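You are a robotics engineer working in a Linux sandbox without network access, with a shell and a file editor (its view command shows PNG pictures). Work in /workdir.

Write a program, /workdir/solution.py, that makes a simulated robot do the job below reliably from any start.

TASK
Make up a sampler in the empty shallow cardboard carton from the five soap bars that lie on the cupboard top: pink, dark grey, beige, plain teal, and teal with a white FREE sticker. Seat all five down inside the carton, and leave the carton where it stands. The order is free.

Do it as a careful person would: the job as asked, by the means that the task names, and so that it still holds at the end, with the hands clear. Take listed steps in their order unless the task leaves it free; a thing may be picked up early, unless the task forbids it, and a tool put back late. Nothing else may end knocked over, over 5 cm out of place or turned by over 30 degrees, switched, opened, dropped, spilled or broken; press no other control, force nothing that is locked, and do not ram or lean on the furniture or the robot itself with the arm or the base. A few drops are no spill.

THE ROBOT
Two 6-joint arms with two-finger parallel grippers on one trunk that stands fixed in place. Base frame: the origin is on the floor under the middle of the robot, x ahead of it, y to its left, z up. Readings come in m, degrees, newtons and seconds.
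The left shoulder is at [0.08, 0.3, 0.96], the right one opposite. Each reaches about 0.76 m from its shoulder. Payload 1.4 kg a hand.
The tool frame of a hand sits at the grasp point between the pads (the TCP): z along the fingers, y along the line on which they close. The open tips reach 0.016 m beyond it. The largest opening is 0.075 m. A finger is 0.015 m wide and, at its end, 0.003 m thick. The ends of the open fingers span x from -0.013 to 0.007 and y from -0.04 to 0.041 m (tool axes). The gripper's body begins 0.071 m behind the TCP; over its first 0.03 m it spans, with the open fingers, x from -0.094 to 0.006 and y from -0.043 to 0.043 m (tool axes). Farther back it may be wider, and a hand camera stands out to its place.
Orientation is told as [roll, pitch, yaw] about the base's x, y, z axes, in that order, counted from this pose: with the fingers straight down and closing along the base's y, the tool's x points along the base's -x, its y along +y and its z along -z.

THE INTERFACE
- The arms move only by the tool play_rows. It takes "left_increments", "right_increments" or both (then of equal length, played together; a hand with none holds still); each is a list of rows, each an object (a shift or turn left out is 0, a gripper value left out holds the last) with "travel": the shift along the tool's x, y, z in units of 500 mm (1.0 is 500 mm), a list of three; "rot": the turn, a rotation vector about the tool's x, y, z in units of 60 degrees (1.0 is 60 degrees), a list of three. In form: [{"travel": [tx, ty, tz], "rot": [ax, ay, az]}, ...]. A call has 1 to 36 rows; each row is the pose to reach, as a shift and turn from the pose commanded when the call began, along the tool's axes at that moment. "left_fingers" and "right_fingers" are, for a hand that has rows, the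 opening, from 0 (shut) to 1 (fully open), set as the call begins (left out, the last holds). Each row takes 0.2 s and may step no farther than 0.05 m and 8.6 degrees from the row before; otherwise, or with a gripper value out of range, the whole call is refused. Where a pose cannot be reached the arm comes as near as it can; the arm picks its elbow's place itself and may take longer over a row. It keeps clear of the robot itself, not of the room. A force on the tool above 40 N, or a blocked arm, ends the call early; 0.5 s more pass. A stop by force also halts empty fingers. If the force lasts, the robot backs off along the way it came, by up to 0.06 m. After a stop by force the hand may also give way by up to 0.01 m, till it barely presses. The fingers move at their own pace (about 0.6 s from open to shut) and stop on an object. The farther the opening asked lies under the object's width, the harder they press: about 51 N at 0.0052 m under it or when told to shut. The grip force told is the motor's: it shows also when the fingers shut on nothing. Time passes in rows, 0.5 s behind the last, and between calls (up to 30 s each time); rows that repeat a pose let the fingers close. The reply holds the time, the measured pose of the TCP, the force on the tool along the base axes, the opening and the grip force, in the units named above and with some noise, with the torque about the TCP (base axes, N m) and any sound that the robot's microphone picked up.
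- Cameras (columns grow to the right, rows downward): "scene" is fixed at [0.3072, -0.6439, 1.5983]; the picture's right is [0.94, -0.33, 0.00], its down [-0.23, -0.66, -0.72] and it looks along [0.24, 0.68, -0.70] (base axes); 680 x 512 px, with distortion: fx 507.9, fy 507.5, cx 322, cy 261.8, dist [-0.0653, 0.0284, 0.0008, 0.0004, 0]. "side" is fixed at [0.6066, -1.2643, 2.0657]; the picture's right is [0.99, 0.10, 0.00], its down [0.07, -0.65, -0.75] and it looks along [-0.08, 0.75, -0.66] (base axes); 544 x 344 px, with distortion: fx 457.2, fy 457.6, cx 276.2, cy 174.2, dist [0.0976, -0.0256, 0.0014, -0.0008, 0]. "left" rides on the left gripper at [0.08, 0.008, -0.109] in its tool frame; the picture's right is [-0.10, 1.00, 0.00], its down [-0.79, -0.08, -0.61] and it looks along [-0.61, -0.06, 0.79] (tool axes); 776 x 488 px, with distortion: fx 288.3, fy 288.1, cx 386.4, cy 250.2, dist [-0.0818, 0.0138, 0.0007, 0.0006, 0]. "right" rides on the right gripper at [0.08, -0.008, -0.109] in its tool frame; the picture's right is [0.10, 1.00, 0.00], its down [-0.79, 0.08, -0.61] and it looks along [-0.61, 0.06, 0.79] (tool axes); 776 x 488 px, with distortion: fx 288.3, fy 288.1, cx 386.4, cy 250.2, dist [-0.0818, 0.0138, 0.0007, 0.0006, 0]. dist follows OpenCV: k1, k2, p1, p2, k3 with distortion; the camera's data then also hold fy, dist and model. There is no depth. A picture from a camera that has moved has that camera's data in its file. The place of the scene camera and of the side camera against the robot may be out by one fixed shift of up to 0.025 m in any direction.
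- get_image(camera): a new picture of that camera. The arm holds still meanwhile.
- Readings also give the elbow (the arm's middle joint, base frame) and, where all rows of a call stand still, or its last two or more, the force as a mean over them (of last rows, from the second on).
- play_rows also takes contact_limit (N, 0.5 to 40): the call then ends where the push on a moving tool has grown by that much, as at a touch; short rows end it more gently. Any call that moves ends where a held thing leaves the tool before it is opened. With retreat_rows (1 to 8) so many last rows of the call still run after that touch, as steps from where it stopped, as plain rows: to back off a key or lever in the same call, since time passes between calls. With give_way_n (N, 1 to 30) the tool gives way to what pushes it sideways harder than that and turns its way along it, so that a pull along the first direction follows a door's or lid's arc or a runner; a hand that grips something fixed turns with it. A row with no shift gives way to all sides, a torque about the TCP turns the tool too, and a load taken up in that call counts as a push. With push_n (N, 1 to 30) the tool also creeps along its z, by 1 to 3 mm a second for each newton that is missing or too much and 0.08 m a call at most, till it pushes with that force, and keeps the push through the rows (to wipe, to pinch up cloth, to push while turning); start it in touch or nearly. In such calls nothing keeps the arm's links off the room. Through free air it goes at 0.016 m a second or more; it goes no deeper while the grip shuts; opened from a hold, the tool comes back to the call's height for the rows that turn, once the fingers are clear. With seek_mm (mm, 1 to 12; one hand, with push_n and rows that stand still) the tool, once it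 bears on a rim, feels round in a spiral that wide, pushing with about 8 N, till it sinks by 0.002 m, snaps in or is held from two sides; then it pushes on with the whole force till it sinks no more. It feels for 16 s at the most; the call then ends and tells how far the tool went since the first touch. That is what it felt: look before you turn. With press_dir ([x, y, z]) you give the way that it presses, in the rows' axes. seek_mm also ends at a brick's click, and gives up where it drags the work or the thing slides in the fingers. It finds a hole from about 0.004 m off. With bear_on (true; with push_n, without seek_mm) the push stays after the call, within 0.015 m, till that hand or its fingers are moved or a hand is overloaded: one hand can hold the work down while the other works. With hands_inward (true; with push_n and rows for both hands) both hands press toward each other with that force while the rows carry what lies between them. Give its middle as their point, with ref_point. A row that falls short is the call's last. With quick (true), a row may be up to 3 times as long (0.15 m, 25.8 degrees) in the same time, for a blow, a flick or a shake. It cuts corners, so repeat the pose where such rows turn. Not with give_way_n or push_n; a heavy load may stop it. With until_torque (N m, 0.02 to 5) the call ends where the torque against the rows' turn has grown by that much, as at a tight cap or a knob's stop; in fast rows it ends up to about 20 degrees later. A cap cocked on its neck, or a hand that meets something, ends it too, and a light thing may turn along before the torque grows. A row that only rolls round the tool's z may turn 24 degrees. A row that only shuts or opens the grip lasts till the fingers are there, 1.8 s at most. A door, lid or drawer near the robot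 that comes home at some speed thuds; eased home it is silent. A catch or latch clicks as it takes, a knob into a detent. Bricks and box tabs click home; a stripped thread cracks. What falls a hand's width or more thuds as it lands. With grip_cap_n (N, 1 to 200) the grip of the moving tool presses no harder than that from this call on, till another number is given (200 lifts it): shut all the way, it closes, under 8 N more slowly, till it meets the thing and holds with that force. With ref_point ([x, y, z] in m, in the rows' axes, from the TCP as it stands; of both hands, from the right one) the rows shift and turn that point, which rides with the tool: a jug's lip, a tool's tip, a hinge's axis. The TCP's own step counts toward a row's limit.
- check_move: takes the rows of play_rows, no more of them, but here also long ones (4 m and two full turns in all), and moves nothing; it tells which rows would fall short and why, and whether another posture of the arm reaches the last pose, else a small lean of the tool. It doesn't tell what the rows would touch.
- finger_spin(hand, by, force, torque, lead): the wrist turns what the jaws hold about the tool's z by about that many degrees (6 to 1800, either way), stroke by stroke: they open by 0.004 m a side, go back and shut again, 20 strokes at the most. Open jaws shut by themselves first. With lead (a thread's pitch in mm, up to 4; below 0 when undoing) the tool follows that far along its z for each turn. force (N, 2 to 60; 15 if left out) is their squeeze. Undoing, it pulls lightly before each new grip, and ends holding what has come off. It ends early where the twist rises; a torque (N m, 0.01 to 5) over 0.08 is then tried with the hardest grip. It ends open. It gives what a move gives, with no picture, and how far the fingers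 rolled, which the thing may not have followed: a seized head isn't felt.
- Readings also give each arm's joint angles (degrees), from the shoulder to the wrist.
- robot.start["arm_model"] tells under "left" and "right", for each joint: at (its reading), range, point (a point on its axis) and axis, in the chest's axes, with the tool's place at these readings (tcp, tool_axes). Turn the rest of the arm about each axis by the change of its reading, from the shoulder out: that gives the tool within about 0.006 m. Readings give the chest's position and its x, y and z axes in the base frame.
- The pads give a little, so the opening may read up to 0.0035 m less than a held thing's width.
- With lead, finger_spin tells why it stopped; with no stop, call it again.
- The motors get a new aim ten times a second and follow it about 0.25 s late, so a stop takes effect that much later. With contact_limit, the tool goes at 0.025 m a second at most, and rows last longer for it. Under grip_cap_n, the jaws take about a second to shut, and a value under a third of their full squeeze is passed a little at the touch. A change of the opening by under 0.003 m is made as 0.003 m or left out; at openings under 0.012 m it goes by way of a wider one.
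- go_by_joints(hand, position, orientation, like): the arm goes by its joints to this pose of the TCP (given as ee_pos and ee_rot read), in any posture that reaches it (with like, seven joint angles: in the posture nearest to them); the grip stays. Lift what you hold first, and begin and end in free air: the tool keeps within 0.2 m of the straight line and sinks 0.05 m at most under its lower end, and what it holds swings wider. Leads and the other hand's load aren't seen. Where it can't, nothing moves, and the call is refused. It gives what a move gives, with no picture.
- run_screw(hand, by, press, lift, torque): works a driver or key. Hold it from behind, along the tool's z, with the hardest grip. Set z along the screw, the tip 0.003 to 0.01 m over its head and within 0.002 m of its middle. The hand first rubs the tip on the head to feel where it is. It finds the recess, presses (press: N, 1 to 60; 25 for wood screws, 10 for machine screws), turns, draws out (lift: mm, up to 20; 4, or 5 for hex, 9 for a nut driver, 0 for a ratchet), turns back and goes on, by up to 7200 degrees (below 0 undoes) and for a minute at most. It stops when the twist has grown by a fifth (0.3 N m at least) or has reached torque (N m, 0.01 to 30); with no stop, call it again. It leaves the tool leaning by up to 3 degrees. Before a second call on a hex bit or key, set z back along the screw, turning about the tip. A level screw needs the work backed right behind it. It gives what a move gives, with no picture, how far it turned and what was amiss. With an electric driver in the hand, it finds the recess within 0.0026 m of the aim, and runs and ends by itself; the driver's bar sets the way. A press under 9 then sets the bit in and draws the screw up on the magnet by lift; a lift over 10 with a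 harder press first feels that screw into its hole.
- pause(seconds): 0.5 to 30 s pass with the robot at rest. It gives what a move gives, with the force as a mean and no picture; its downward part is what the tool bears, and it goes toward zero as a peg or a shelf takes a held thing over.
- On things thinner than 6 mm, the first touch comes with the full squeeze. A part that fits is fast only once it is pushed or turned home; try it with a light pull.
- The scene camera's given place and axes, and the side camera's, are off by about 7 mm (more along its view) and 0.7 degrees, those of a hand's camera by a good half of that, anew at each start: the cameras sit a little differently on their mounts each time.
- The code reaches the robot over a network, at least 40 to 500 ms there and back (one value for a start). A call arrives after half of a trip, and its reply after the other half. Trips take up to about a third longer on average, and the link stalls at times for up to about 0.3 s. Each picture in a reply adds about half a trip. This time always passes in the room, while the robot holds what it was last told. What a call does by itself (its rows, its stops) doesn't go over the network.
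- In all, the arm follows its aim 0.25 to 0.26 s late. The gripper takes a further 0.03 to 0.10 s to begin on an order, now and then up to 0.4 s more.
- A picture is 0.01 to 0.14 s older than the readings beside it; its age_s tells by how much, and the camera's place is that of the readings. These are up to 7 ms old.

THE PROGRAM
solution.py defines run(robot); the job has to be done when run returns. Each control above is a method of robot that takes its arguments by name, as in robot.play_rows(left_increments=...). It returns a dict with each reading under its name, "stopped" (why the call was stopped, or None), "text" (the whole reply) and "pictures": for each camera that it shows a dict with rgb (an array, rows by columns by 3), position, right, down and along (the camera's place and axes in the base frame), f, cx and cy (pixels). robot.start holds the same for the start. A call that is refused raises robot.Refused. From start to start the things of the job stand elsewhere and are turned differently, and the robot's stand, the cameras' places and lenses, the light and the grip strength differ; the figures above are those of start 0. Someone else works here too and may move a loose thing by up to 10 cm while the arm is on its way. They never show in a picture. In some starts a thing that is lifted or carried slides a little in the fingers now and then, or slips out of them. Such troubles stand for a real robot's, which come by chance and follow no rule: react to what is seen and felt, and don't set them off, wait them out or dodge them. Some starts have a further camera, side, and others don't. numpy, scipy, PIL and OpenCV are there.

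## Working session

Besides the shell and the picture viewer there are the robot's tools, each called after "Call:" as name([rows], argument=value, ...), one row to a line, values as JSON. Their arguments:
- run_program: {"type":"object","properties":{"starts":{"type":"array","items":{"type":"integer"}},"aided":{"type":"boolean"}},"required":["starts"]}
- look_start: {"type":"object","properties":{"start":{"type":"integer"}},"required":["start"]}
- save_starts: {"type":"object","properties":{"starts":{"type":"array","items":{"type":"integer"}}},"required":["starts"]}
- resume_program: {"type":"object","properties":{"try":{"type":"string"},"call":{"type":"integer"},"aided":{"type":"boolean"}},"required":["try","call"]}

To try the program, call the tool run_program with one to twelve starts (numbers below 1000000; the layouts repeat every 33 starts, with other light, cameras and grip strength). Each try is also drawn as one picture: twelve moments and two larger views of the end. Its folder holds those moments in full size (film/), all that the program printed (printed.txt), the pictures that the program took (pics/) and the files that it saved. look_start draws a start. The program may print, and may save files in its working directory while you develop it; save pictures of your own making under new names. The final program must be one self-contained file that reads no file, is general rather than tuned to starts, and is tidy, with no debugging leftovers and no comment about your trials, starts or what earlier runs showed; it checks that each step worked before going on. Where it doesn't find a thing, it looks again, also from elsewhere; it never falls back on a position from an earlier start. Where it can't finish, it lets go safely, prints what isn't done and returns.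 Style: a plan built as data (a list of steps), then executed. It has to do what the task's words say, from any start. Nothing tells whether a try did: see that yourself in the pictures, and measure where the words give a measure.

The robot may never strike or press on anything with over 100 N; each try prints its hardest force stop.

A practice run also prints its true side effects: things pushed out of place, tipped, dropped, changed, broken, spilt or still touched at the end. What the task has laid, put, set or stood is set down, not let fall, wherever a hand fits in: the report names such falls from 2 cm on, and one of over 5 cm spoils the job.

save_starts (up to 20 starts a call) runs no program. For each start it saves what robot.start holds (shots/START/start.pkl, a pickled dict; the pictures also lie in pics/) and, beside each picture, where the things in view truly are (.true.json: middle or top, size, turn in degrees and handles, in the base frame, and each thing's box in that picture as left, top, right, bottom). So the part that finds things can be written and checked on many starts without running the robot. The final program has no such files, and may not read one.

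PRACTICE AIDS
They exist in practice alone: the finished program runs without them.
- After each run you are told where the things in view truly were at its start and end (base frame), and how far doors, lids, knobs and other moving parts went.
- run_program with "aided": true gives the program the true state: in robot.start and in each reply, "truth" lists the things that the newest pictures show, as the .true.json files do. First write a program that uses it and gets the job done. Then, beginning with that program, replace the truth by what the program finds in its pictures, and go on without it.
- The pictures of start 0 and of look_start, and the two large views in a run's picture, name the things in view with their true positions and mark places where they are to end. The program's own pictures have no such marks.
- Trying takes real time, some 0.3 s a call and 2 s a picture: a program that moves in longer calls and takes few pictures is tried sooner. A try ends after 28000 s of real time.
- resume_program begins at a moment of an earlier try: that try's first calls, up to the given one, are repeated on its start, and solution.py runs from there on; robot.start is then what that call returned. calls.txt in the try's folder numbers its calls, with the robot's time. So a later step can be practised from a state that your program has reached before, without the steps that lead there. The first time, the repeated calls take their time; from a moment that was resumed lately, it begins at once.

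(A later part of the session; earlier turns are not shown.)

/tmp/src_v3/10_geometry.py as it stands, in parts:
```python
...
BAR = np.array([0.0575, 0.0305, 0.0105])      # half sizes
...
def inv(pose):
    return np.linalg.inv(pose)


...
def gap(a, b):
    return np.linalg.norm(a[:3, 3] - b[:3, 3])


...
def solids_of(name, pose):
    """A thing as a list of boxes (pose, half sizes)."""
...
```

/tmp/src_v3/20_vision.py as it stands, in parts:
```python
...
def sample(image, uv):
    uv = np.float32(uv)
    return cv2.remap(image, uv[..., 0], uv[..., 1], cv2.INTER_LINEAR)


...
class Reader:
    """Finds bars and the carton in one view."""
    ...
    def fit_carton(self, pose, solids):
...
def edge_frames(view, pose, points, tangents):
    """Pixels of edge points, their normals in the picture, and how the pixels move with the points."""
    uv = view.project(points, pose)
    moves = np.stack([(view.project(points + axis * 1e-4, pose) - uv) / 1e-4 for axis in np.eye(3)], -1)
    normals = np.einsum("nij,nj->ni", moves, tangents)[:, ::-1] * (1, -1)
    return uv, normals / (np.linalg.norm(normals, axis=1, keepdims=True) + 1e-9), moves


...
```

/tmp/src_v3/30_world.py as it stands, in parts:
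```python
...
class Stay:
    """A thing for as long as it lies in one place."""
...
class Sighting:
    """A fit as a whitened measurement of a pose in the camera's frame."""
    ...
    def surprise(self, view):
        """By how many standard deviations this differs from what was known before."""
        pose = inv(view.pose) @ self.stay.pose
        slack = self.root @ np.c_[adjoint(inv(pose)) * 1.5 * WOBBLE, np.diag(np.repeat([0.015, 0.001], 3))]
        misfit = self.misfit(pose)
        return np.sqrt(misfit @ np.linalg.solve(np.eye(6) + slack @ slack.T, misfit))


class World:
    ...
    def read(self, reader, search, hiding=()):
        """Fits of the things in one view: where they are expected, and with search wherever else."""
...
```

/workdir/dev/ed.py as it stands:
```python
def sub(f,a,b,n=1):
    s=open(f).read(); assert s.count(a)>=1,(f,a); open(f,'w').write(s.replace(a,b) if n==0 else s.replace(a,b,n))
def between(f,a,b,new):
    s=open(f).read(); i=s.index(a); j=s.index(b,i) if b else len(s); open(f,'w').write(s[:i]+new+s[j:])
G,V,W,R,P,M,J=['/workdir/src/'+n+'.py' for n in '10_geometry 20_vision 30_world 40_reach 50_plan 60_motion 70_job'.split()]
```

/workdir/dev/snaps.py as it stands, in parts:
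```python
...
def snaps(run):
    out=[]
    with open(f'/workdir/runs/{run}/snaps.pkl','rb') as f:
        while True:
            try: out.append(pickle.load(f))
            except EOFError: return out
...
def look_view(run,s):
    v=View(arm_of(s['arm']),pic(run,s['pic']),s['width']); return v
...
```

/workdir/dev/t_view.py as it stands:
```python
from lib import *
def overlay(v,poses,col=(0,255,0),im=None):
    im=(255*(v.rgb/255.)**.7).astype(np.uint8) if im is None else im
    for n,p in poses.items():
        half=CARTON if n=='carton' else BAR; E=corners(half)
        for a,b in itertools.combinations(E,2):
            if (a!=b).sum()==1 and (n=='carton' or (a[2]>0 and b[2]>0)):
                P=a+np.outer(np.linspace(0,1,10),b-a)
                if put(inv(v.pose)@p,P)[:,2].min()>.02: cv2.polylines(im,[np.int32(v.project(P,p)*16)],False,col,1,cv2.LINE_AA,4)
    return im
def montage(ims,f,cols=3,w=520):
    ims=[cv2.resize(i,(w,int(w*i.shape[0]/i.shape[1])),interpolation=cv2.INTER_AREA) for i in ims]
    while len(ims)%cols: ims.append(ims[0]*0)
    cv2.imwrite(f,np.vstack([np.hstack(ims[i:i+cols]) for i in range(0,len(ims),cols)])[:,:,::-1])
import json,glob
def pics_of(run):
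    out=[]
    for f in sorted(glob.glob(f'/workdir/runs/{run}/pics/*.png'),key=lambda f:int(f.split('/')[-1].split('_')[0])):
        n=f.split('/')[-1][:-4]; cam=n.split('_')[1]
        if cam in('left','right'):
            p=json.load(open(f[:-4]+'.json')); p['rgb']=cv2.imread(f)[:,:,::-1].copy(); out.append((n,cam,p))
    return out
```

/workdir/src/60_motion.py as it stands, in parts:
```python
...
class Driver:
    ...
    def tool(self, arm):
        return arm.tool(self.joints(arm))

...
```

```bash
cd /workdir/runs; sed -n '/^STEP #312/,/^SURVEY #391/p' 019_start49/log.txt | cut -c1-200; sed -n '/^STEP #238/,/^STEP #264/p' 019_start11/log.txt | cut -c1-200;  cat ../dev/snaps.py; cat ../src/20_vision.py
```

```text
STEP #312 t=736 s:dar:R([-54,-21],[11,27])>T(-258,188,69)
  look #315 d0.6 c1.8 t1.0 wob 1.2
  down #322 cost 0.4 lean 25 slack 0.41 -1,1,-2 1,0,6 0,-1,-2 0,0,-4 -1,0,-1 F [-4.5  0.2 -1.7]
  up w 0.0000 0,2,-4 0,-1,1 0,0,1 | stroke -2,0,2 2,-1,2 0,-2,2
  look #331 d+ c2.7 t0.8 wob 1.6
  TROUBLE #331 Outdated the dark grey bar did not slide w 0.0748
PLAN #333 1s c:dar:R(46,35)>1(56,-7,90) 
STEP #333 t=773 c:dar:R(46,35)>1(56,-7,90)
  look #336 d2.1 wob 2.0
  look #340 d0.9 wob 1.1
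  down #343 cost 0.4 lean 46 slack 0.92 0,0,0 0,1,1 -1,0,0 F [0.1 0.2 2.1]
  up w 0.0605 -7,0,-12 -1,1,1 
  look #349 t1.5 wob 2.1 held None
  look #352 s0.9 t1.5 wob 1.8 held None
  down #360 cost 0.4 lean 46 slack 0.92 2,0,3 1,-1,-2 1,1,1 4,-1,5 5,1,4 5,0,4 F [ 0.6 -0.1  0.9]
  release aim (-198,245,-20|-100) believed (-201,240,-15|-100)
  up w 0.0675 -2,1,1 0,0,-1 
  TROUBLE #364 Trouble the carton is not where it was w 0.0750
SURVEY #391 20s tsdc tsc sc tsc tsc tsdc tsd t tdc tsdc tsdc tsdc t(672,-4,895|-166) s(597,81,874|-138) d(591,-271,871|30) c(633,37,889|132) p(688,-29,874|-140) b(650,25,875|42)
STEP #238 t=506 s:pla:L([-23,-44],[-77,45])>T(147,223,168)
  look #242 t1.5 c3.4 wob 1.0
  down #250 cost 1.7 lean 41 slack 0.09 -1,0,-1 -1,-1,-5 1,1,3 2,-1,3 1,0,1 -1,1,-5 F [-3.4  1.2 -0.7]
  up w 0.0000 -1,0,0 1,-1,0 0,1,-2 | stroke 1,-2,-2 -1,0,3 -1,-1,3 -1,1,-2 0,1,-1 1,0,0
  look #262 c2.4 s3.3 t+ wob 2.4
  TROUBLE #262 Outdated the plain teal bar did not slide w 0.0749
PLAN #264 1s c:pla:L(46,35)>1(-65,-7,90) 
STEP #264 t=539 c:pla:L(46,35)>1(-65,-7,90)
from t_view import *
def snaps(run):
    out=[]
    with open(f'/workdir/runs/{run}/snaps.pkl','rb') as f:
        while True:
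            try: out.append(pickle.load(f))
            except EOFError: return out
def tr(S,name='soap carton'):
    last=None
    for s in S:
        if s['kind']=='truth' and s['truth']:
            for t in s['truth']:
                if t['name']==name:
                    cur=(*t['centre'],t['yaw'])
                    if cur!=last: print('#%d'%s['call'],cur,end='; ')
                    last=cur
    print()
def pic(run,k):
    fs=[f for f in sorted(glob.glob(f'/workdir/runs/{run}/pics/*.png'),key=lambda f:int(f.split('/')[-1].split('_')[0])) if not f.split('/')[-1].startswith('000')]
    f=fs[k-1]; p=json.load(open(f[:-4]+'.json')); p['rgb']=cv2.imread(f)[:,:,::-1].copy(); return p
def arm_of(d):
    a=Arm.__new__(Arm); a.__dict__.update(d); return a
def look_view(run,s):
    v=View(arm_of(s['arm']),pic(run,s['pic']),s['width']); return v
def show_looks(run,calls,cols=3,w=520,key='after'):
    S=snaps(run); ims=[]
    for c in calls:
        s=[x for x in S if x['kind']=='look' and x['call']==c][0]; v=look_view(run,s); v.pose=s['pose']
        im=overlay(v,s['after']) if key else overlay(v,{}); cv2.putText(im,str(c),(5,30),0,1,(255,255,0),2); ims.append(im)
    montage(ims,'/workdir/view/a.png',min(cols,len(ims)),w)
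if __name__=='__main__':
    if len(sys.argv)>2: show_looks(sys.argv[1],list(map(int,sys.argv[2:])))
    else: tr(snaps(sys.argv[1]))


# ------------------------------------------------------------------------------------ vision

# The open gripper's outline as its own camera sees it (left hand, tool frame, mm).
OUTLINE = (
    [(6.9, -39.2, 10.8), (6.9, -44.5, -16.1), (7.0, -60.9, -54.8), (7.1, -60.9, -62.4)],
    [(5.9, -60.8, -63.3), (-41.5, -61.3, -62.8)],
    [(5.6, -37.5, 13.6), (-1.2, -37.6, 15.8), (-9.6, -37.5, 12.4), (-48.6, -37.6, -44.0)],
    [(-0.6, -19.2, -71.1), (-1.3, 1.0, -70.8)],
    [(7.0, 2.5, -74.4), (6.9, 2.2, -67.7)],
    [(7.5, 4.6, -65.3), (7.2, 26.4, -65.1)],
    [(5.8, 37.5, 13.1), (-1.0, 37.5, 16.0), (-11.3, 37.3, 10.1), (-40.3, 37.7, -32.2)],
    [(7.0, 39.4, 10.6), (7.4, 44.3, -16.7), (6.8, 59.2, -51.0), (6.4, 59.7, -71.1)])
# One finger in slices from tip to root: tool z, least tool x, thickness.
FINGER = np.array([[0.016, -0.003, 0.003], [0.012, -0.011, 0.003], [-0.016, -0.030, 0.0075],
                   [-0.044, -0.050, 0.019], [-0.055, -0.090, 0.0235], [-0.071, -0.094, 0.0235]])
FINGER_EDGE = 0.007                           # greatest tool x of a finger

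# The wrapper's print (bar frame, mm): white shapes, the brand's letters, the sticker.
WHITE = (
    [(-28.3, 20.4), (-18.1, 20.4), (-13.5, 15.5), (-15.9, 13.8), (-18.2, 15.6), (-18.2, 5.3),
     (-27.9, 5.3), (-27.9, 15.5), (-30.0, 13.7), (-32.4, 15.5)],
    [(-5.4, 19.9), (8.0, 19.8), (8.7, 5.1), (-4.9, 5.0)],
    [(19.8, 20.0), (24.2, 20.0), (24.2, 11.3), (29.0, 9.1), (28.0, 5.8), (20.0, 8.7)],
    [(-57, -11.8), (57, -12.0), (57, -22.3), (-57, -22.3)])
BRAND = (
    [(-25, -1.9), (-27.6, -0.7), (-30.2, -2.2), (-24.8, -5.8), (-27.4, -7.3), (-30.5, -6)],
    [(-22, -0.8), (-22, -6), (-19.1, -7.4), (-16.1, -6), (-16.1, -0.8)],
    [(-12.9, -0.8), (-8.7, -1), (-6.9, -4.2), (-8.7, -7.2), (-12.9, -7.3), (-12.9, -0.8)],
    [(-4.1, -0.9), (0, -1.1), (1.9, -4.2), (0, -7.2), (-4.1, -7.4), (-4.1, -0.9)],
    [(4.9, -0.9), (4.9, -7.4), (9.9, -7.5)],
    [(15.1, -0.9), (17.9, -2.1), (17.9, -6.3), (15.1, -7.6), (12.3, -6.2), (12.3, -2.1), (15.1, -0.9)],
    [(20.7, -1), (23, -7.4), (25.5, -1.3), (28, -7.5), (30.4, -1.1)])
LABEL_Z, LABEL_HALF = 0.010, np.array([0.045, 0.025])
# Tint of each wrapper against its white: log(red / green), log(green / blue).
TINTS = {"pink": (0.36, -0.18), "dark grey": (-0.08, -0.12), "beige": (0.08, 0.32), "teal": (-0.7, 0.03)}

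# How a held bar may shift between the pads (turn, shift in its own frame), and where to seek it then.
HOLD_SPREAD = np.array([0.02, 0.1, 0.02, 0.01, 0.001, 0.004])
SLIDES = rigid([(0, turn, 0) for turn in (0, 0.2, -0.2, 0, 0, 0)],
               [(0, 0, 0)] * 3 + [(0.012, 0, 0), (-0.012, 0, 0), (0, 0, -0.01)])

CELL = 0.0025                                 # top view of the work area
PLAN_ORIGIN, PLAN_SHAPE = np.array([0.2, -0.7]), (320, 560)
PLAN = (lattice(*map(np.arange, PLAN_SHAPE)) * CELL + PLAN_ORIGIN).reshape(PLAN_SHAPE + (2,))

# What a picture says about a pose: its normal equations there, and how well it matched.
Fit = namedtuple("Fit", "pose hessian gradient quality name")


def blur(image, across, down=None):
    return cv2.GaussianBlur(image, (0, 0), sigmaX=across, sigmaY=down or across)


def sample(image, uv):
    uv = np.float32(uv)
    return cv2.remap(image, uv[..., 0], uv[..., 1], cv2.INTER_LINEAR)


@functools.lru_cache(maxsize=100)
def label_image(blur_x, blur_y):
    """Layers of the print at 0.5 mm a pixel: white shapes, brand, sticker, the sort's own word."""
    def layer(shapes=(), strokes=(), box=None):
        image = np.zeros((257, 481), np.uint8)
        if box:
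            shapes = [[box[:2], (box[2], box[1]), box[2:], (box[0], box[3])]]
        shapes, strokes = ([np.int32((np.array(p) + (60, 32)) * 64) for p in group] for group in (shapes, strokes))
        cv2.fillPoly(image, shapes, 1, shift=4)
        cv2.polylines(image, strokes, False, 1, 6, shift=4)
        return np.float32(image[::2, ::2])

    white = layer(WHITE)
    small_print = (0.7 * layer(box=(-43.6, -20.1, -31.2, -13.7)) + 0.3 * layer(box=(-5.4, -18.6, 23.7, -15.6))
                   + 0.5 * layer(box=(29.4, -18.8, 43.7, -15.0)))
    sticker = np.maximum(white, layer(box=(-0.4, 2.7, 36.0, 18.5))) - white - 0.9 * layer(box=(7, 5.2, 28.5, 16))
    layers = [white - small_print, layer(strokes=BRAND), sticker, layer(box=(-31.2, -20.2, -12.1, -13.8))]
    return blur(np.dstack(layers), blur_x, blur_y)


def label_at(xy, blur_xy):
    return sample(label_image(*np.maximum(np.round(blur_xy / 0.00025), 1) / 2), (xy + (0.060, 0.032)) / 0.0005)


def finger_points(width):
    """Corner points of the slices of both fingers, shaped (2, slices, 4, 3)."""
    one = np.array([[(x, width / 2 + y, z) for x in (back, FINGER_EDGE) for y in (0, thick)]
                    for z, back, thick in FINGER])
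    return np.array([one, one * (1, -1, 1)])


def along_edges(edges, spacing):
    """Points and unit tangents along straight edges."""
    points, tangents = [], []
    for a, b in edges:
        length = np.linalg.norm(b - a)
        count = max(2, int(length / spacing))
        points.append(a + np.outer((np.arange(count) + 0.5) / count, b - a))
        tangents.append(np.tile((b - a) / length, (count, 1)))
    return np.vstack(points), np.vstack(tangents)


def descend(measure, pose, scales, spread=(0.06, 0.012)):
    """Gauss-Newton on a pose from coarse to fine, loosely held to where it began."""
    prior, begin, fit = np.diag(np.repeat(spread, 3) ** -2.0), inv(pose), None
    for scale in scales:
        fit = measure(pose, scale)
        if fit is None:
            break
        pose = pose @ screw(-np.linalg.solve(fit.hessian + prior, fit.gradient + prior @ unscrew(begin @ pose)))
    return fit


class View:
    """One picture of a hand camera."""

    def __init__(self, arm, picture, width):
        self.arm, self.width, self.rgb = arm, width, picture["rgb"]
        self.joints = arm.invert(camera_pose(picture) @ inv(arm.mount))
        self.focal = np.array([picture["f"], picture.get("fy", picture["f"])])
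        self.centre = np.array([picture["cx"], picture["cy"]]) - 0.5
        self.lens = picture.get("dist", [0] * 5)
        self.wobble, self.sightings, self.pose = np.eye(4), [], None
        self.locate()

    def locate(self):
        self.pose = self.arm.camera(self.joints) @ self.wobble

    def pixels(self, points):
        """Where points of the camera's frame show in the picture."""
        k1, k2, p1, p2, k3 = self.lens
        x, y = np.moveaxis(points[..., :2] / np.maximum(points[..., 2:], 1e-3), -1, 0)
        r = np.minimum(x * x + y * y, 6)
        gain = 1 + r * (k1 + r * (k2 + r * k3))
        bent = np.stack([x * gain + 2 * p1 * x * y + p2 * (r + 2 * x * x),
                         y * gain + 2 * p2 * x * y + p1 * (r + 2 * y * y)], -1)
        return np.clip(bent * self.focal + self.centre, -9999, 9999)

    def project(self, points, pose=np.eye(4)):
        return self.pixels(put(inv(self.pose) @ pose, points))


class Reader:
    """Finds bars and the carton in one view."""

    def __init__(self, view):
        self.view = view
        colour = np.float32(view.rgb)
        self.white, self.soft = colour.min(2) - 0.4 * colour.max(2), blur(colour, 0.7)
        self.tint = -np.diff(np.log(blur(colour, 1.0) + 10), axis=2)
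        rows, columns = self.white.shape
        fingers = view.pixels(put(inv(view.arm.mount @ view.arm.seat), finger_points(view.width)))
        hand = np.zeros((rows, columns), np.uint8)
        body = np.vstack([fingers[:, -1].reshape(-1, 2), [(columns / 3, rows), (columns / 1.5, rows)]])
        for part in (*fingers, body):
            cv2.fillConvexPoly(hand, cv2.convexHull(np.int32(part.reshape(-1, 2))), 1)
        self.tint -= np.median(self.tint[hand > 0], axis=0)           # the gripper is neutral grey
        self.free = np.float32(cv2.dilate(hand, np.ones((11, 11), np.uint8)) == 0)

    def visible(self, points, solids):
        """Which points (base frame) are in the picture and behind neither hand nor solids."""
        clear = sample(self.free, self.view.project(points)) > 0.99
        for pose, half in solids:
            eye = put(inv(pose), self.view.pose[None, :3, 3])[0]
            ray = put(inv(pose), points) - eye + 1e-9
            near, far = (-half - eye) / ray, (half - eye) / ray
            enter, leave = np.minimum(near, far).max(-1), np.maximum(near, far).min(-1)
            clear &= (enter > leave) | (enter > 1) | (leave < 0)
        return clear

    def from_above(self, image, z, steepness=0.35):
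        """The image laid out on the plane at height z, and where that is worth anything."""
        points = np.dstack([PLAN, np.full(PLAN_SHAPE, z)])
        uv, eye = self.view.project(points), self.view.pose[:3, 3]
        steep = eye[2] - z > steepness * np.linalg.norm(points - eye, axis=2)
        return sample(image, uv), steep & (sample(self.free, uv) > 0.99)

    def label_seeds(self):
        """Poses at which the top view looks like a label, best first."""
        plan, valid = self.from_above(self.white, TOP + 0.022)
        weight = np.float32(valid)
        plan = (blur(plan * weight, 0.8) / (blur(weight, 0.8) + 1e-3)
                - blur(plan * weight, 4) / (blur(weight, 4) + 1e-3)) * weight
        left, top, width, height = cv2.boundingRect(np.uint8(valid))
        if min(width, height) < 20:
            return []
        plan = plan[top:top + height, left:left + width]
        offsets = lattice(*[np.arange(-20, 21) * CELL] * 2).reshape(41, 41, 2)
        yaws, scores = np.radians(np.arange(0, 360, 10)), []
        for yaw in yaws:
            xy = offsets @ flat(0, 0, 0, yaw)[:2, :2]
            window = np.float32((abs(xy) < LABEL_HALF - 0.002).all(2))
            pattern = (label_at(xy, np.full(2, 0.0025)) - label_at(xy, np.full(2, 0.01)))[..., 0] * window
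            energy = cv2.filter2D(plan**2, -1, window) + 4 * window.sum()
            scores.append(cv2.filter2D(plan, -1, pattern / np.linalg.norm(pattern)) / np.sqrt(energy))
        best, which = np.max(scores, 0), np.argmax(scores, 0)
        peaks = np.argwhere((best == cv2.dilate(best, np.ones((9, 9)))) & (best > 0.42))
        peaks = sorted(map(tuple, peaks), key=lambda at: -best[at])[:10]
        return [flat(*PLAN[top + at[0], left + at[1]], TOP + BAR[2], yaws[which[at]]) for at in peaks]

    def fit_bar(self, pose, solids):
        fit = descend(lambda at, scale: self.match_label(at, scale / 1000, solids), pose,
                      (5, 5, 4, 3, 3, 2, 2, 1, 1, 0.5, 0.5, 0.5))
        return fit if fit and fit.quality > 0.8 else None

    def fit_held(self, grip):
        """The tool in the frame of the bar that it holds, given what it was; None if that does not show."""
        tool = self.view.pose @ inv(self.view.arm.mount @ self.view.arm.seat)
        for slide in SLIDES:
            fit = self.fit_bar(tool @ inv(grip) @ slide, [])
            if fit:
                prior, off = np.diag(HOLD_SPREAD**-2), unscrew(grip @ inv(tool) @ fit.pose)
                step = np.linalg.solve(fit.hessian / 4 + prior, fit.gradient / 4 + prior @ off)
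                return inv(fit.pose @ screw(-step)) @ tool
        return None

    def match_label(self, pose, smooth, solids):
        """Compare the picture with the print of a bar at this pose."""
        eye = (inv(pose) @ self.view.pose)[:3, 3]
        cross = self.view.project(np.array([[0, 0, LABEL_Z], [1e-3, 0, LABEL_Z], [0, 1e-3, LABEL_Z]]), pose)
        footprint = 1e-3 * np.linalg.norm(np.linalg.pinv(cross[1:] - cross[0]), axis=0)
        if eye[2] < LABEL_Z + 0.01 or not 1e-4 < footprint.max() < 0.005:
            return None
        step = np.clip(max(footprint.min(), smooth / 2), 0.0006, 0.002)
        xs, ys = (np.arange(-int(h / step), int(h / step) + 1) * step for h in LABEL_HALF)
        points = lattice(xs, ys, [LABEL_Z]).reshape(len(xs), len(ys), 3)
        seen = self.visible(put(pose, points), solids)
        if seen.mean() < 0.4:
            return None
        uv, layers = self.view.project(points, pose), label_at(points[..., :2], footprint)
        white, printed = sample(self.white, uv), seen & (layers[..., 0] > 0.6)
        if printed.any():
            glare = np.float32(white > 1.2 * np.percentile(white[printed], 40) + 5)
            seen &= blur(glare, 0.003 / step) < 0.08 + 30 * smooth**1.2
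        if seen.mean() < 0.35:
            return None
        weight = np.float32(seen)[..., None]
        stack = np.dstack([white, layers, weight]) * weight
        fine, coarse = (blur(stack, s / step) for s in (smooth, smooth + 0.009))
        stack = fine[..., :5] / (fine[..., 5:] + 1e-3) - coarse[..., :5] / (coarse[..., 5:] + 1e-3)
        shown, basis, trust = stack[seen][:, 0], stack[seen][:, 1:], 1.0
        for _ in range(3):
            solver = np.linalg.solve((basis.T * trust) @ basis + np.eye(4) * 0.05, basis.T * trust)
            gains = solver @ shown
            misfit = shown - basis @ gains
            noise = max(1.48 * np.median(abs(misfit)), 0.04 * abs(gains[0]), 0.4)
            trust = 1 / (1 + (misfit / (2.4 * noise)) ** 2)
        if gains[0] < 3:
            return None
        slope = np.dstack(np.gradient(stack @ np.r_[1, gains] / 2, step))[seen]
        rays = points[seen] - eye
        slope = np.c_[slope, -(slope * rays[:, :2]).sum(1) / rays[:, 2]]
        change = np.c_[np.cross(points[seen], slope), slope]
        change -= basis @ (solver @ change)
        weighted = change.T * trust * step**2 / (16 * np.prod(np.hypot(footprint, smooth)) + 2e-5) / noise**2
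        return Fit(pose, weighted @ change, weighted @ misfit, np.corrcoef(shown, basis @ gains)[0, 1],
                   self.name_bar(sample(self.tint, uv)[seen], layers[seen], gains))

    @staticmethod
    def name_bar(tint, layers, gains):
        """Which bar this is; just "teal" where the sticker's place is hidden."""
        body = np.median(tint[abs(layers).sum(1) < 0.3], axis=0) if (abs(layers).sum(1) < 0.3).any() else 0
        name = min(TINTS, key=lambda n: min(np.linalg.norm(body - np.multiply(TINTS[n], k)) for k in (0.5, 1)))
        if name == "teal" and (abs(layers[:, 2]) > 0.2).mean() > 0.03:
            return "stickered teal" if gains[2] > 0.35 * gains[0] else "plain teal"
        return name

    def carton_votes(self):
        """Top view: above zero under cardboard, below zero on anything else, zero if unseen."""
        red, yellow = np.moveaxis(self.tint, 2, 0)
        card = np.where((red > 0.1) & (yellow > 0), np.clip((yellow - 0.19) / 0.12, 0, 1) - 0.4, -0.1)
        low, high = (self.from_above(card, z, 0.25) for z in (TOP, RIM))
        return np.minimum(low[0], high[0]) * (low[1] & high[1])

    def fit_carton(self, pose, solids):
        def measure(at, reach):
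            eye = (inv(at) @ self.view.pose)[:3, 3]
            ends = corners(CARTON)
            outline = [(a, b) for a, b in itertools.combinations(ends, 2)
                       if (a != b).sum() == 1 and ((np.sign(a) * eye > CARTON) & (a == b)).sum() == 1]
            points, tangents = along_edges(outline, 0.005)
            seen = self.visible(put(at, points)[None], solids)[0]
            return match_edges(self.view, self.soft, at, points[seen], tangents[seen], reach,
                               self.tint[..., 1], self.free) if seen.sum() > 25 else None

        fit = descend(measure, pose, (14, 12, 8, 8, 5, 4, 3, 3, 3))
        return fit._replace(name="carton") if fit and fit.quality > 0.65 else None


def edge_frames(view, pose, points, tangents):
    """Pixels of edge points, their normals in the picture, and how the pixels move with the points."""
    uv = view.project(points, pose)
    moves = np.stack([(view.project(points + axis * 1e-4, pose) - uv) / 1e-4 for axis in np.eye(3)], -1)
    normals = np.einsum("nij,nj->ni", moves, tangents)[:, ::-1] * (1, -1)
    return uv, normals / (np.linalg.norm(normals, axis=1, keepdims=True) + 1e-9), moves


def match_edges(view, image, pose, points, tangents, reach, inner=None, free=None):
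    """Compare model edges with the nearest strong edges; inner is an image that is higher inside."""
    uv, normals, moves = edge_frames(view, pose, points, tangents)
    normals *= np.sign(np.einsum("ni,nij,nj->n", normals, moves, points))[:, None]
    steps = np.arange(-reach - 3, reach + 3.1, 0.5)
    lines = uv[:, None] + steps[:, None] * normals[:, None]
    profile, steps = sample(image, lines), steps[6:-6]
    strength = np.linalg.norm(profile[:, 5:-7] - profile[:, 7:-5], axis=2)
    drop, usable = np.ones_like(strength), np.ones(len(uv), bool)
    if inner is not None:
        drop, usable = sample(inner, lines), sample(free, lines).min(1) > 0.99
        drop = np.clip(drop[:, :-12] - drop[:, 12:], 0, 0.3)
    rows = np.arange(len(uv))
    peak = np.clip((strength * drop * np.exp(-0.5 * (steps / reach) ** 2)).argmax(1), 1, len(steps) - 2)
    before, at, after = (strength[rows, peak + k] for k in (-1, 0, 1))
    offset = steps[peak] + 0.5 * np.clip(0.5 * (before - after) / np.minimum(before - 2 * at + after, -1e-6), -1, 1)
    found = usable & (drop[rows, peak] > 0.12)
    if found.sum() < 20:
        return None
    slope, noise = np.einsum("ni,nij->nj", normals, moves), max(0.5, reach / 4)
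    change = np.c_[np.cross(points, slope), slope]
    weighted = change.T * found * 0.4 / (noise**2 + (offset / 2) ** 2)
    return Fit(pose, weighted @ change, -weighted @ offset, (found & (abs(offset) < 1.5)).sum() / usable.sum(), None)


def fit_gripper(views):
    """Where the open gripper sits in its camera's frame, from the mean of several views."""
    view, arm = views[0], views[0].arm
    image = blur(np.mean([v.rgb for v in views], axis=0, dtype=np.float32), 0.8)
    lines = [np.array(line) * (1, arm.side, 1) / 1000 for line in OUTLINE]
    points, tangents = along_edges([edge for line in lines for edge in zip(line, line[1:])], 0.002)
    pose = view.pose @ inv(arm.mount)
    normals = edge_frames(view, pose, points, tangents)[1][::3]
    shifts = lattice(*[np.linspace(-0.015, 0.015, 25)] * 3)
    uv = view.project(points[::3] + shifts[:, None], pose)
    strength = np.linalg.norm(sample(image, uv + 2 * normals) - sample(image, uv - 2 * normals), axis=2)
    pose = pose @ rigid(shift=shifts[np.minimum(strength, 20).mean(1).argmax()])
    fit = descend(lambda at, reach: match_edges(view, image, at, points, tangents, reach),
                  pose, (5, 4, 3, 2, 2), (0.008, 0.004))
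    return fit._replace(pose=inv(view.pose) @ fit.pose) if fit and fit.quality > 0.7 else None


def find_carton(votes):
    """The pose at which the carton's footprint gathers most votes, or None."""
    offsets = lattice(*[np.arange(-62, 63) * CELL] * 2).reshape(125, 125, 2)
    best, pose = 0.02, None
    for yaw in np.radians(np.arange(0, 180, 4)):
        window = np.float32((abs(offsets @ flat(0, 0, 0, yaw)[:2, :2]) < CARTON[:2]).all(2))
        score = cv2.filter2D(np.float32(votes), -1, window / window.sum(), borderType=cv2.BORDER_CONSTANT)
        at = np.unravel_index(score.argmax(), PLAN_SHAPE)
        if score[at] > best:
            best, pose = score[at], flat(*PLAN[at], TOP + CARTON[2], yaw)
    return pose


class Clutter:
    """Whatever else stands on the top: all within the wood's outline that has not the wood's tint."""

    def __init__(self, views, things, ground):
        def square(cells):
            return np.ones((cells, cells), np.uint8)

        points = np.dstack([PLAN, np.full(PLAN_SHAPE, TOP)])
        solids = [(pose, half_of(name) + 0.008) for name, pose in things.items()]
        plans, valid = [], []
        for reader in map(Reader, views):
            plan, worth = reader.from_above(reader.tint, TOP, 0.25)
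            plans.append(plan)
            valid.append(worth & reader.visible(points, solids))
        plans, valid = np.array(plans), np.array(valid)
        wood = np.median(plans[valid & self.filled((ground[..., ::-1] - PLAN_ORIGIN[::-1]) / CELL)], axis=0)
        votes = (valid * np.sign(np.linalg.norm(plans - wood, axis=3) - 0.14)).sum(0)
        bare = cv2.findNonZero(cv2.morphologyEx(np.uint8(votes < 0), cv2.MORPH_OPEN, square(15)))
        top = cv2.erode(np.uint8(self.filled(bare)), square(21)) > 0 if bare is not None else False
        sheen = (abs(put(inv(things["carton"]), points)[..., :2]) < CARTON[:2] + 0.04).all(2)
        taken = cv2.morphologyEx(np.uint8((votes > 0) & top & ~sheen), cv2.MORPH_OPEN, square(7))
        self.distances = (cv2.distanceTransform(1 - taken, cv2.DIST_L2, 5) - 1) * CELL

    @staticmethod
    def filled(cells):
        return cv2.fillConvexPoly(np.zeros(PLAN_SHAPE, np.uint8), cv2.convexHull(np.int32(cells)), 1) > 0

    def distance(self, points):
        cells = np.clip(np.int32((points[..., :2] - PLAN_ORIGIN) / CELL + 0.5), 0, np.subtract(PLAN_SHAPE, 1))
        return self.distances[cells[..., 0], cells[..., 1]]
```

```bash
cd /workdir/dev; python3 - <<'E'
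from snaps import *
for run,a,b in (('019_start49',313,341),('019_start11',236,270)):
    for s in snaps(run):
        if s['kind']=='truth' and a<=s['call']<=b: print(run,s['call'],[(t['centre'],t['yaw']) for t in s['truth'] if 'bar' in t['name'] and abs(t['centre'][1])>.15])
E
python3 snaps.py 019_start49 315 331 349 352
```

```text
019_start49 315 [([0.654, -0.289, 0.87], 32.0)]
019_start49 331 [([0.586, -0.265, 0.87], 33.0)]
019_start49 336 [([0.586, -0.265, 0.87], 33.0)]
019_start49 340 [([0.586, -0.265, 0.87], 33.0)]
019_start11 238 [([0.74, 0.231, 0.87], 25.0)]
019_start11 242 [([0.74, 0.231, 0.87], 25.0)]
019_start11 262 [([0.736, 0.237, 0.87], 15.0)]
019_start11 267 [([0.736, 0.237, 0.87], 15.0)]
```

View /workdir/view/a.png

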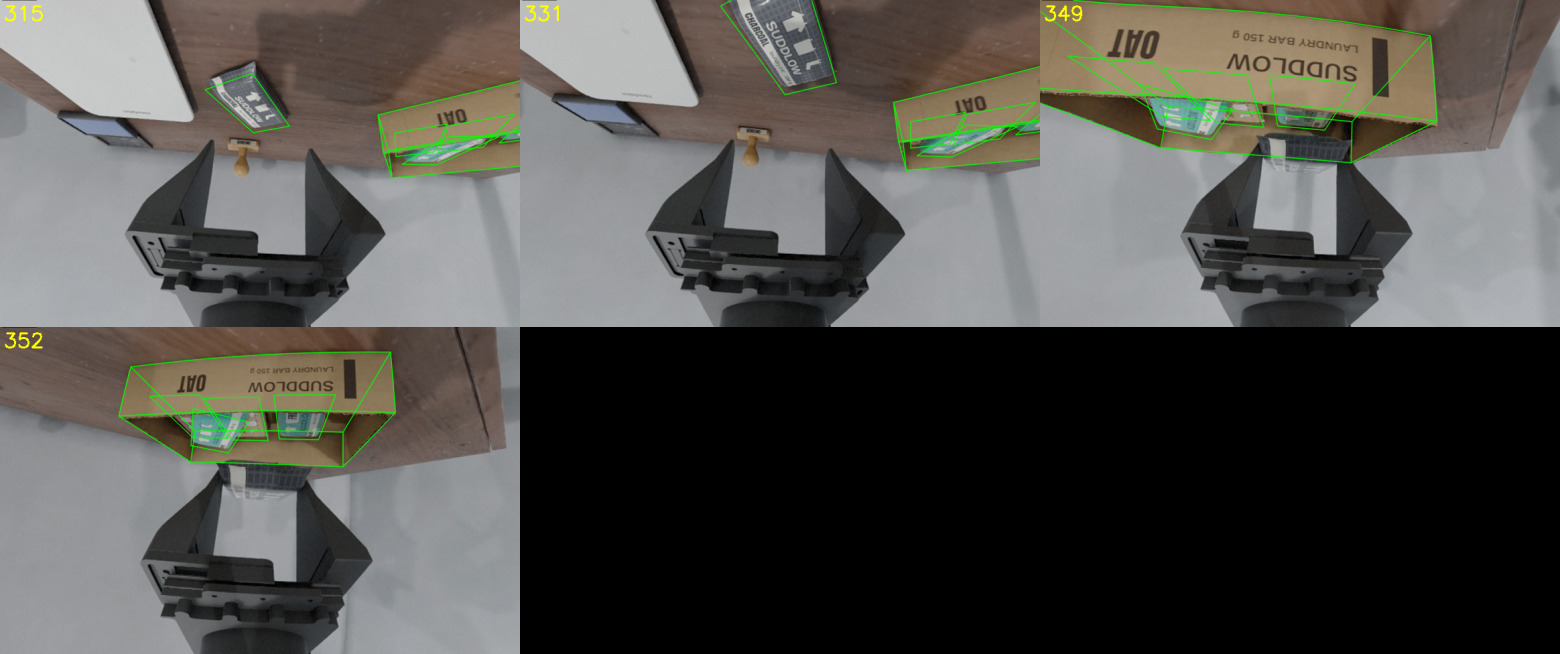

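```bash
cd /workdir/dev; cat > t12.py <<'E'
from snaps import *
run=sys.argv[1]; S=snaps(run); ims=[]
import t_view
G_=Reader.fit_carton.__globals__
ome=G_['match_edges']
def me(view,image,pose,points,tangents,reach,inner=None,free=None):
    f=ome(view,image,pose,points,tangents,reach,inner,free); me.last=(view,image,pose,points,tangents,reach,inner,free); me.q=f and f.quality; return f
G_['match_edges']=me
for c in map(int,sys.argv[2:]):
    s=[x for x in S if x['kind']=='look' and x['call']==c][0]; v=look_view(run,s); v.pose=s['pose']; r=Reader(v)
    hid=[] if s['grip'] is None else [(v.arm.tool(v.joints)@inv(s['grip']),BAR+.003)]
    solids=[b for n,p in s['after'].items() if n!='carton' for b in solids_of(n,p)]+hid
    f=r.fit_carton(s['after']['carton'],solids); print(c,me.q)
    view,image,pose,points,tangents,reach,inner,free=me.last
    uv,normals,moves=edge_frames(view,pose,points,tangents); normals*=np.sign(np.einsum("ni,nij,nj->n", normals, moves, points))[:, None]
    drop=sample(inner,(uv-3*normals)[None])[0]-sample(inner,(uv+3*normals)[None])[0]
    im=v.rgb.copy(); t=np.uint8(np.clip(r.tint[...,1]*400+60,0,255)); t=np.dstack([t]*3)
    for p,d in zip(uv,drop): cv2.circle(im,tuple(np.int32(p)),2,(0,255,0) if d>.12 else (255,0,0),-1)
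    ims+=[im,t]
montage(ims,'/workdir/view/a.png',2,776)
E
python3 t12.py 019_start49 349 352
```

```text
349 0.652542372881356
352 0.6470588235294118
```

View /workdir/view/a.png

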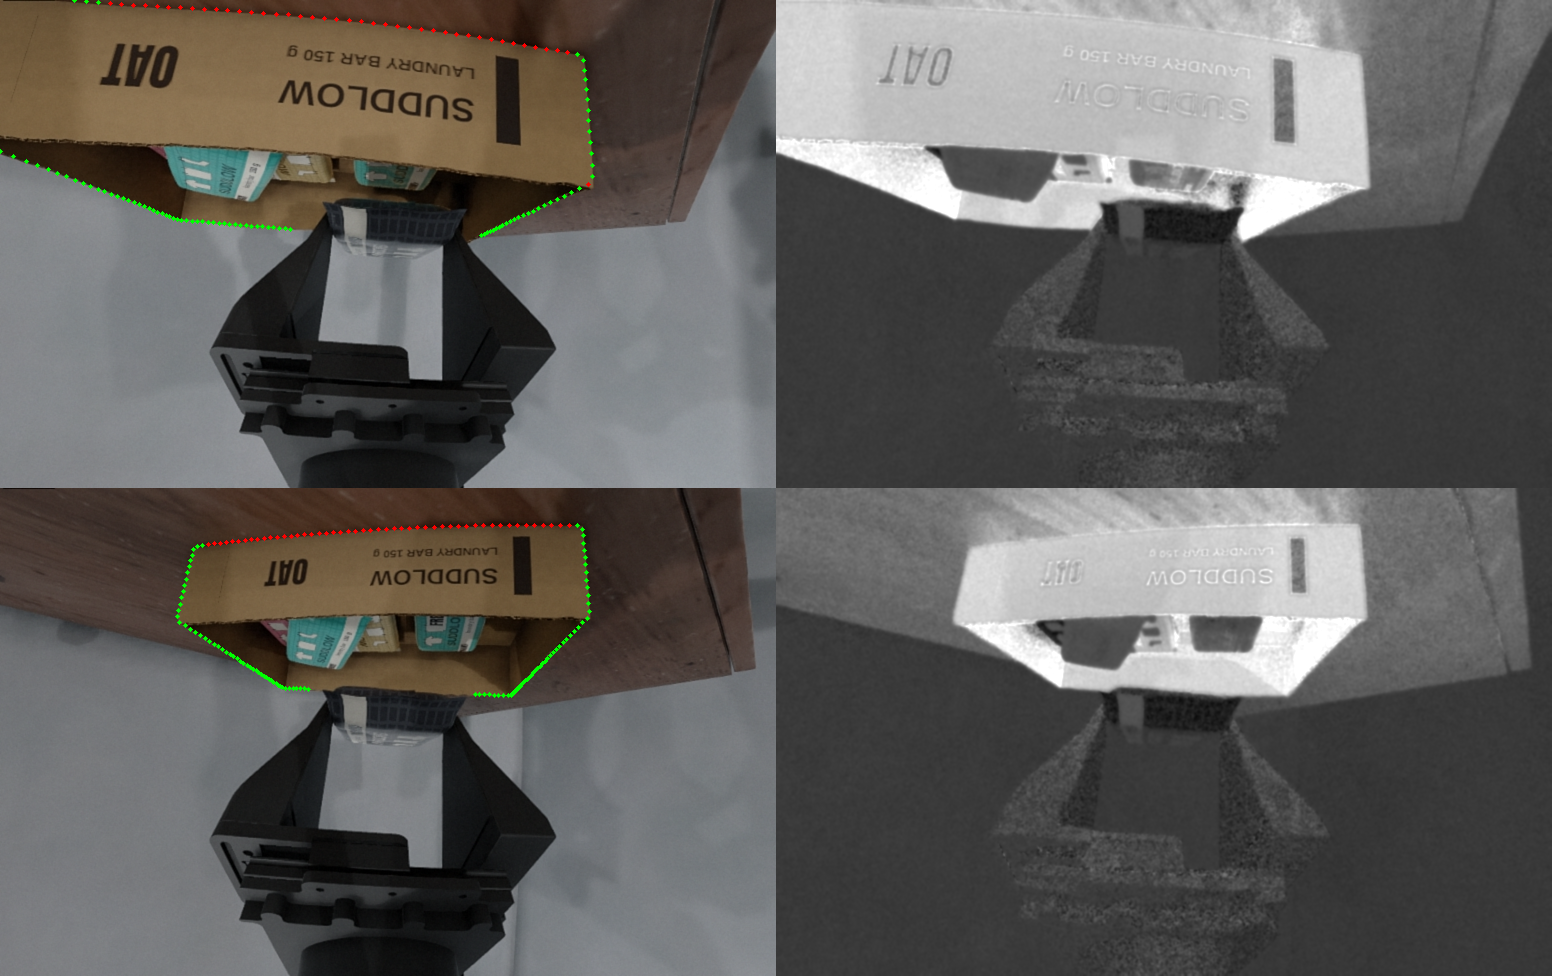

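```bash
cd /workdir/dev; cat > t13.py <<'E'
from snaps import *
import inspect
G_=Reader.fit_carton.__globals__
src=open('/workdir/src/20_vision.py').read(); src=src[src.index('def match_edges'):src.index('def fit_gripper')]
def variant(new):
    g={}; exec(src.replace('found = usable & (drop[rows, peak] > 0.12)',new),G_,g); return g['match_edges']
VAR=[variant('found = usable & (drop[rows, peak] > 0.12)'),variant('found = usable & (drop[rows, peak] * np.clip(at / 8, 1, 5) > 0.12)')]
rows=[]
for run in sys.argv[1:]:
    for s in snaps(run):
        if s['kind']!='look': continue
        v=look_view(run,s); v.pose=s['pose']; r=Reader(v)
        hid=[] if s['grip'] is None else [(v.arm.tool(v.joints)@inv(s['grip']),BAR+.003)]
        solids=[b for n,p in s['after'].items() if n!='carton' for b in solids_of(n,p)]+hid
        row=[]
        for m in VAR:
            G_['match_edges']=m; f=r.fit_carton(s['before']['carton'][0],solids)
            if f:
                st=Stay('carton',s['after']['carton']); row+=[f.quality,Sighting(st,inv(v.pose)@f.pose,f).surprise(v),gap(f.pose,st.pose)*1000]
            else: row+=[np.nan]*3
        rows.append(row)
rows=np.array(rows); print(len(rows),np.isfinite(rows).sum(0)); print(np.nanpercentile(rows,[5,25,50,75,95,100],axis=0))
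print(rows[np.isnan(rows[:,0])!=np.isnan(rows[:,3])])
E
export OMP_NUM_THREADS=1 OPENBLAS_NUM_THREADS=1; (python3 t13.py 019_start49 019_start2 019_start10 019_start11 > /tmp/a.txt &  python3 t13.py 018_start16 018_start8 018_start9 017_start3 017_start4 > /tmp/b.txt; wait); cat /tmp/a.txt /tmp/b.txt
```

```text
139 [112 112 112 124 124 124]
[[ 0.7   0.32  0.16  0.72  0.31  0.16]
 [ 0.78  0.75  0.7   0.82  0.7   0.68]
 [ 0.85  1.12  1.36  0.88  1.12  1.4 ]
 [ 0.91  1.7   3.82  0.93  1.69  2.75]
 [ 0.95  3.33  7.26  0.97  3.2   7.54]
 [ 0.98  4.79 10.5   1.    4.57 11.39]]
[[ nan  nan  nan 0.7  1.5  2.46]
 [ nan  nan  nan 0.77 1.51 4.06]
 [ nan  nan  nan 0.66 0.64 2.1 ]
 [ nan  nan  nan 0.76 0.42 0.27]
 [ nan  nan  nan 0.72 0.5  0.59]
 [ nan  nan  nan 0.83 2.41 1.17]
 [ nan  nan  nan 0.93 1.68 3.98]
 [ nan  nan  nan 0.89 0.98 0.82]
 [ nan  nan  nan 0.71 1.28 2.26]
 [ nan  nan  nan 0.69 2.98 7.28]
 [ nan  nan  nan 0.81 0.99 1.42]
 [ nan  nan  nan 0.71 1.24 1.78]
 [0.66 3.88 7.75  nan  nan  nan]
 [ nan  nan  nan 0.72 0.52 0.34]]
184 [173 173 173 176 176 176]
[[ 0.69  0.29  0.24  0.72  0.26  0.22]
 [ 0.78  0.63  0.59  0.85  0.64  0.66]
 [ 0.87  0.99  1.42  0.91  0.99  1.44]
 [ 0.92  1.65  2.79  0.94  1.72  2.53]
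 [ 0.96  2.62  6.7   0.97  2.68  6.69]
 [ 1.    4.14 10.41  1.    7.52 18.39]]
[[ nan  nan  nan 0.75 1.07 1.81]
 [ nan  nan  nan 0.71 1.94 3.19]
 [ nan  nan  nan 0.72 1.04 1.64]]
```

```bash
cd /workdir/dev; python3 - <<'E'
from ed import *
sub(V,'found = usable & (drop[rows, peak] > 0.12)','found = usable & (drop[rows, peak] * np.clip(at / 8, 1, 5) > 0.12)')
E
cd ../runs; grep -E "look.* c([4-9]|[1-9][0-9])\.[0-9]" 01[6-9]*/log.txt; cd ../dev; for r in 016_start1 016_start5 016_start6 016_start7 017_start0 017_start17 017_start3 017_start4 018_start16 019_start49; do echo -n "$r: "; python3 snaps.py $r | cut -c1-300; done
```

```text
016_start1/log.txt:  look #45 c5.1 t1.0 p0.9 b1.6 wob 1.8
016_start1/log.txt:  look #56 c13.8 wob 0.7 held [ 0.4  0.9 -0.1] [ 1.1 -0.3 -0.3]
016_start1/log.txt:  look #149 c4.0 wob 2.6 held None
016_start3/log.txt:  look #46 c4.2 wob 2.4 held None
016_start3/log.txt:  look #50 c5.1 s1.8 wob 1.2 held None
016_start3/log.txt:  look #67 c4.0 s1.8 p+ wob 2.9
016_start4/log.txt:  look #47 c4.3 wob 1.9 held None
016_start4/log.txt:  look #50 c4.7 wob 1.2 held None
016_start4/log.txt:  look #84 c30.5 t1.0 s1.2 p1.0 wob 0.6
016_start4/log.txt:  look #196 c4.3 wob 2.4 held [ 0.3  0.2 -0.3] [ 0.5 -0.1 -0.2]
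016_start5/log.txt:  look #112 c4.6 b2.4 s3.5 wob 3.8 held None
016_start5/log.txt:  look #154 t0.9 c4.2 wob 1.7
016_start6/log.txt:  look #96 c5.4 s+ b2.2 wob 1.0
016_start6/log.txt:  look #100 c4.6 p1.9 wob 2.9
016_start7/log.txt:  look #62 c6.1 t1.4 b1.0 wob 1.3
016_start7/log.txt:  look #75 c5.9 p+ wob 0.7 held [0.1 0.9 0.8] [-2.4 -0.2  0.3]
017_start0/log.txt:  look #34 c6.1 p1.3 wob 1.6
017_start0/log.txt:  look #61 c4.1 p+ wob 2.3
017_start16/log.txt:  look #125 s1.4 d1.4 c4.8 p1.4 wob 2.3
017_start17/log.txt:  look #40 s1.1 c4.3 d1.6 wob 2.0
017_start17/log.txt:  look #76 s1.3 d1.3 c6.5 wob 1.7
017_start17/log.txt:  look #88 c10.3 wob 2.9 held None
018_start16/log.txt:  look #127 c7.3 s2.2 d1.3 p+ wob 1.7
018_start16/log.txt:  look #175 s0.9 t0.4 c4.7 p1.5 b1.2 wob 1.1
018_start9/log.txt:  look #46 c5.0 wob 1.1 held [ 0.1 -0.   0.1] [-0.4 -0.2 -0.6]
019_start10/log.txt:  look #71 c4.6 b2.7 wob 1.9 held [-0.3  2.8 -0.1] [ 0.2 -0.1 -3.5]
019_start10/log.txt:  look #101 c5.0 b1.8 d2.3 wob 1.7 held [-0.4 -1.8  0.2] [ 0.2 -0.4 -1.9]
019_start11/log.txt:  look #44 c4.3 wob 2.8 held None
019_start11/log.txt:  look #162 c4.8 wob 2.0 held None
019_start49/log.txt:  look #102 s0.5 t1.7 c4.4 p+ wob 2.4
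019_start49/log.txt:  look #104 s0.6 t1.5 c4.7 p0.8 wob 2.4
016_start1: #7 (0.556, 0.073, 0.891, 22.0); 
016_start5: #7 (0.615, 0.079, 0.891, -93.0); #61 (0.615, 0.078, 0.891, -93.0); 
016_start6: #7 (0.575, 0.009, 0.891, 7.0); 
016_start7: #7 (0.507, 0.04, 0.891, 169.0); 
017_start0: #7 (0.67, 0.019, 0.891, 8.0); #233 (0.671, 0.019, 0.891, 8.0); 
017_start17: #7 (0.69, -0.073, 0.891, -20.0); #157 (0.691, -0.073, 0.891, -20.0); #247 (0.692, -0.073, 0.891, -20.0); 
017_start3: #7 (0.623, -0.024, 0.891, 10.0); #77 (0.626, -0.023, 0.891, 10.0); #267 (0.627, -0.023, 0.891, 10.0); 
017_start4: #7 (0.624, -0.063, 0.891, 165.0); #124 (0.625, -0.063, 0.891, 165.0); #141 (0.627, -0.064, 0.891, 165.0); 
018_start16: #7 (0.629, 0.046, 0.891, -47.0); #89 (0.63, 0.044, 0.891, -47.0); #109 (0.631, 0.044, 0.891, -47.0); #127 (0.64, 0.037, 0.891, -47.0); #145 (0.643, 0.035, 0.891, -47.0); 
019_start49: #5 (0.629, 0.046, 0.891, -47.0); #251 (0.629, 0.045, 0.891, -47.0); #282 (0.629, 0.046, 0.891, -47.0); 
```

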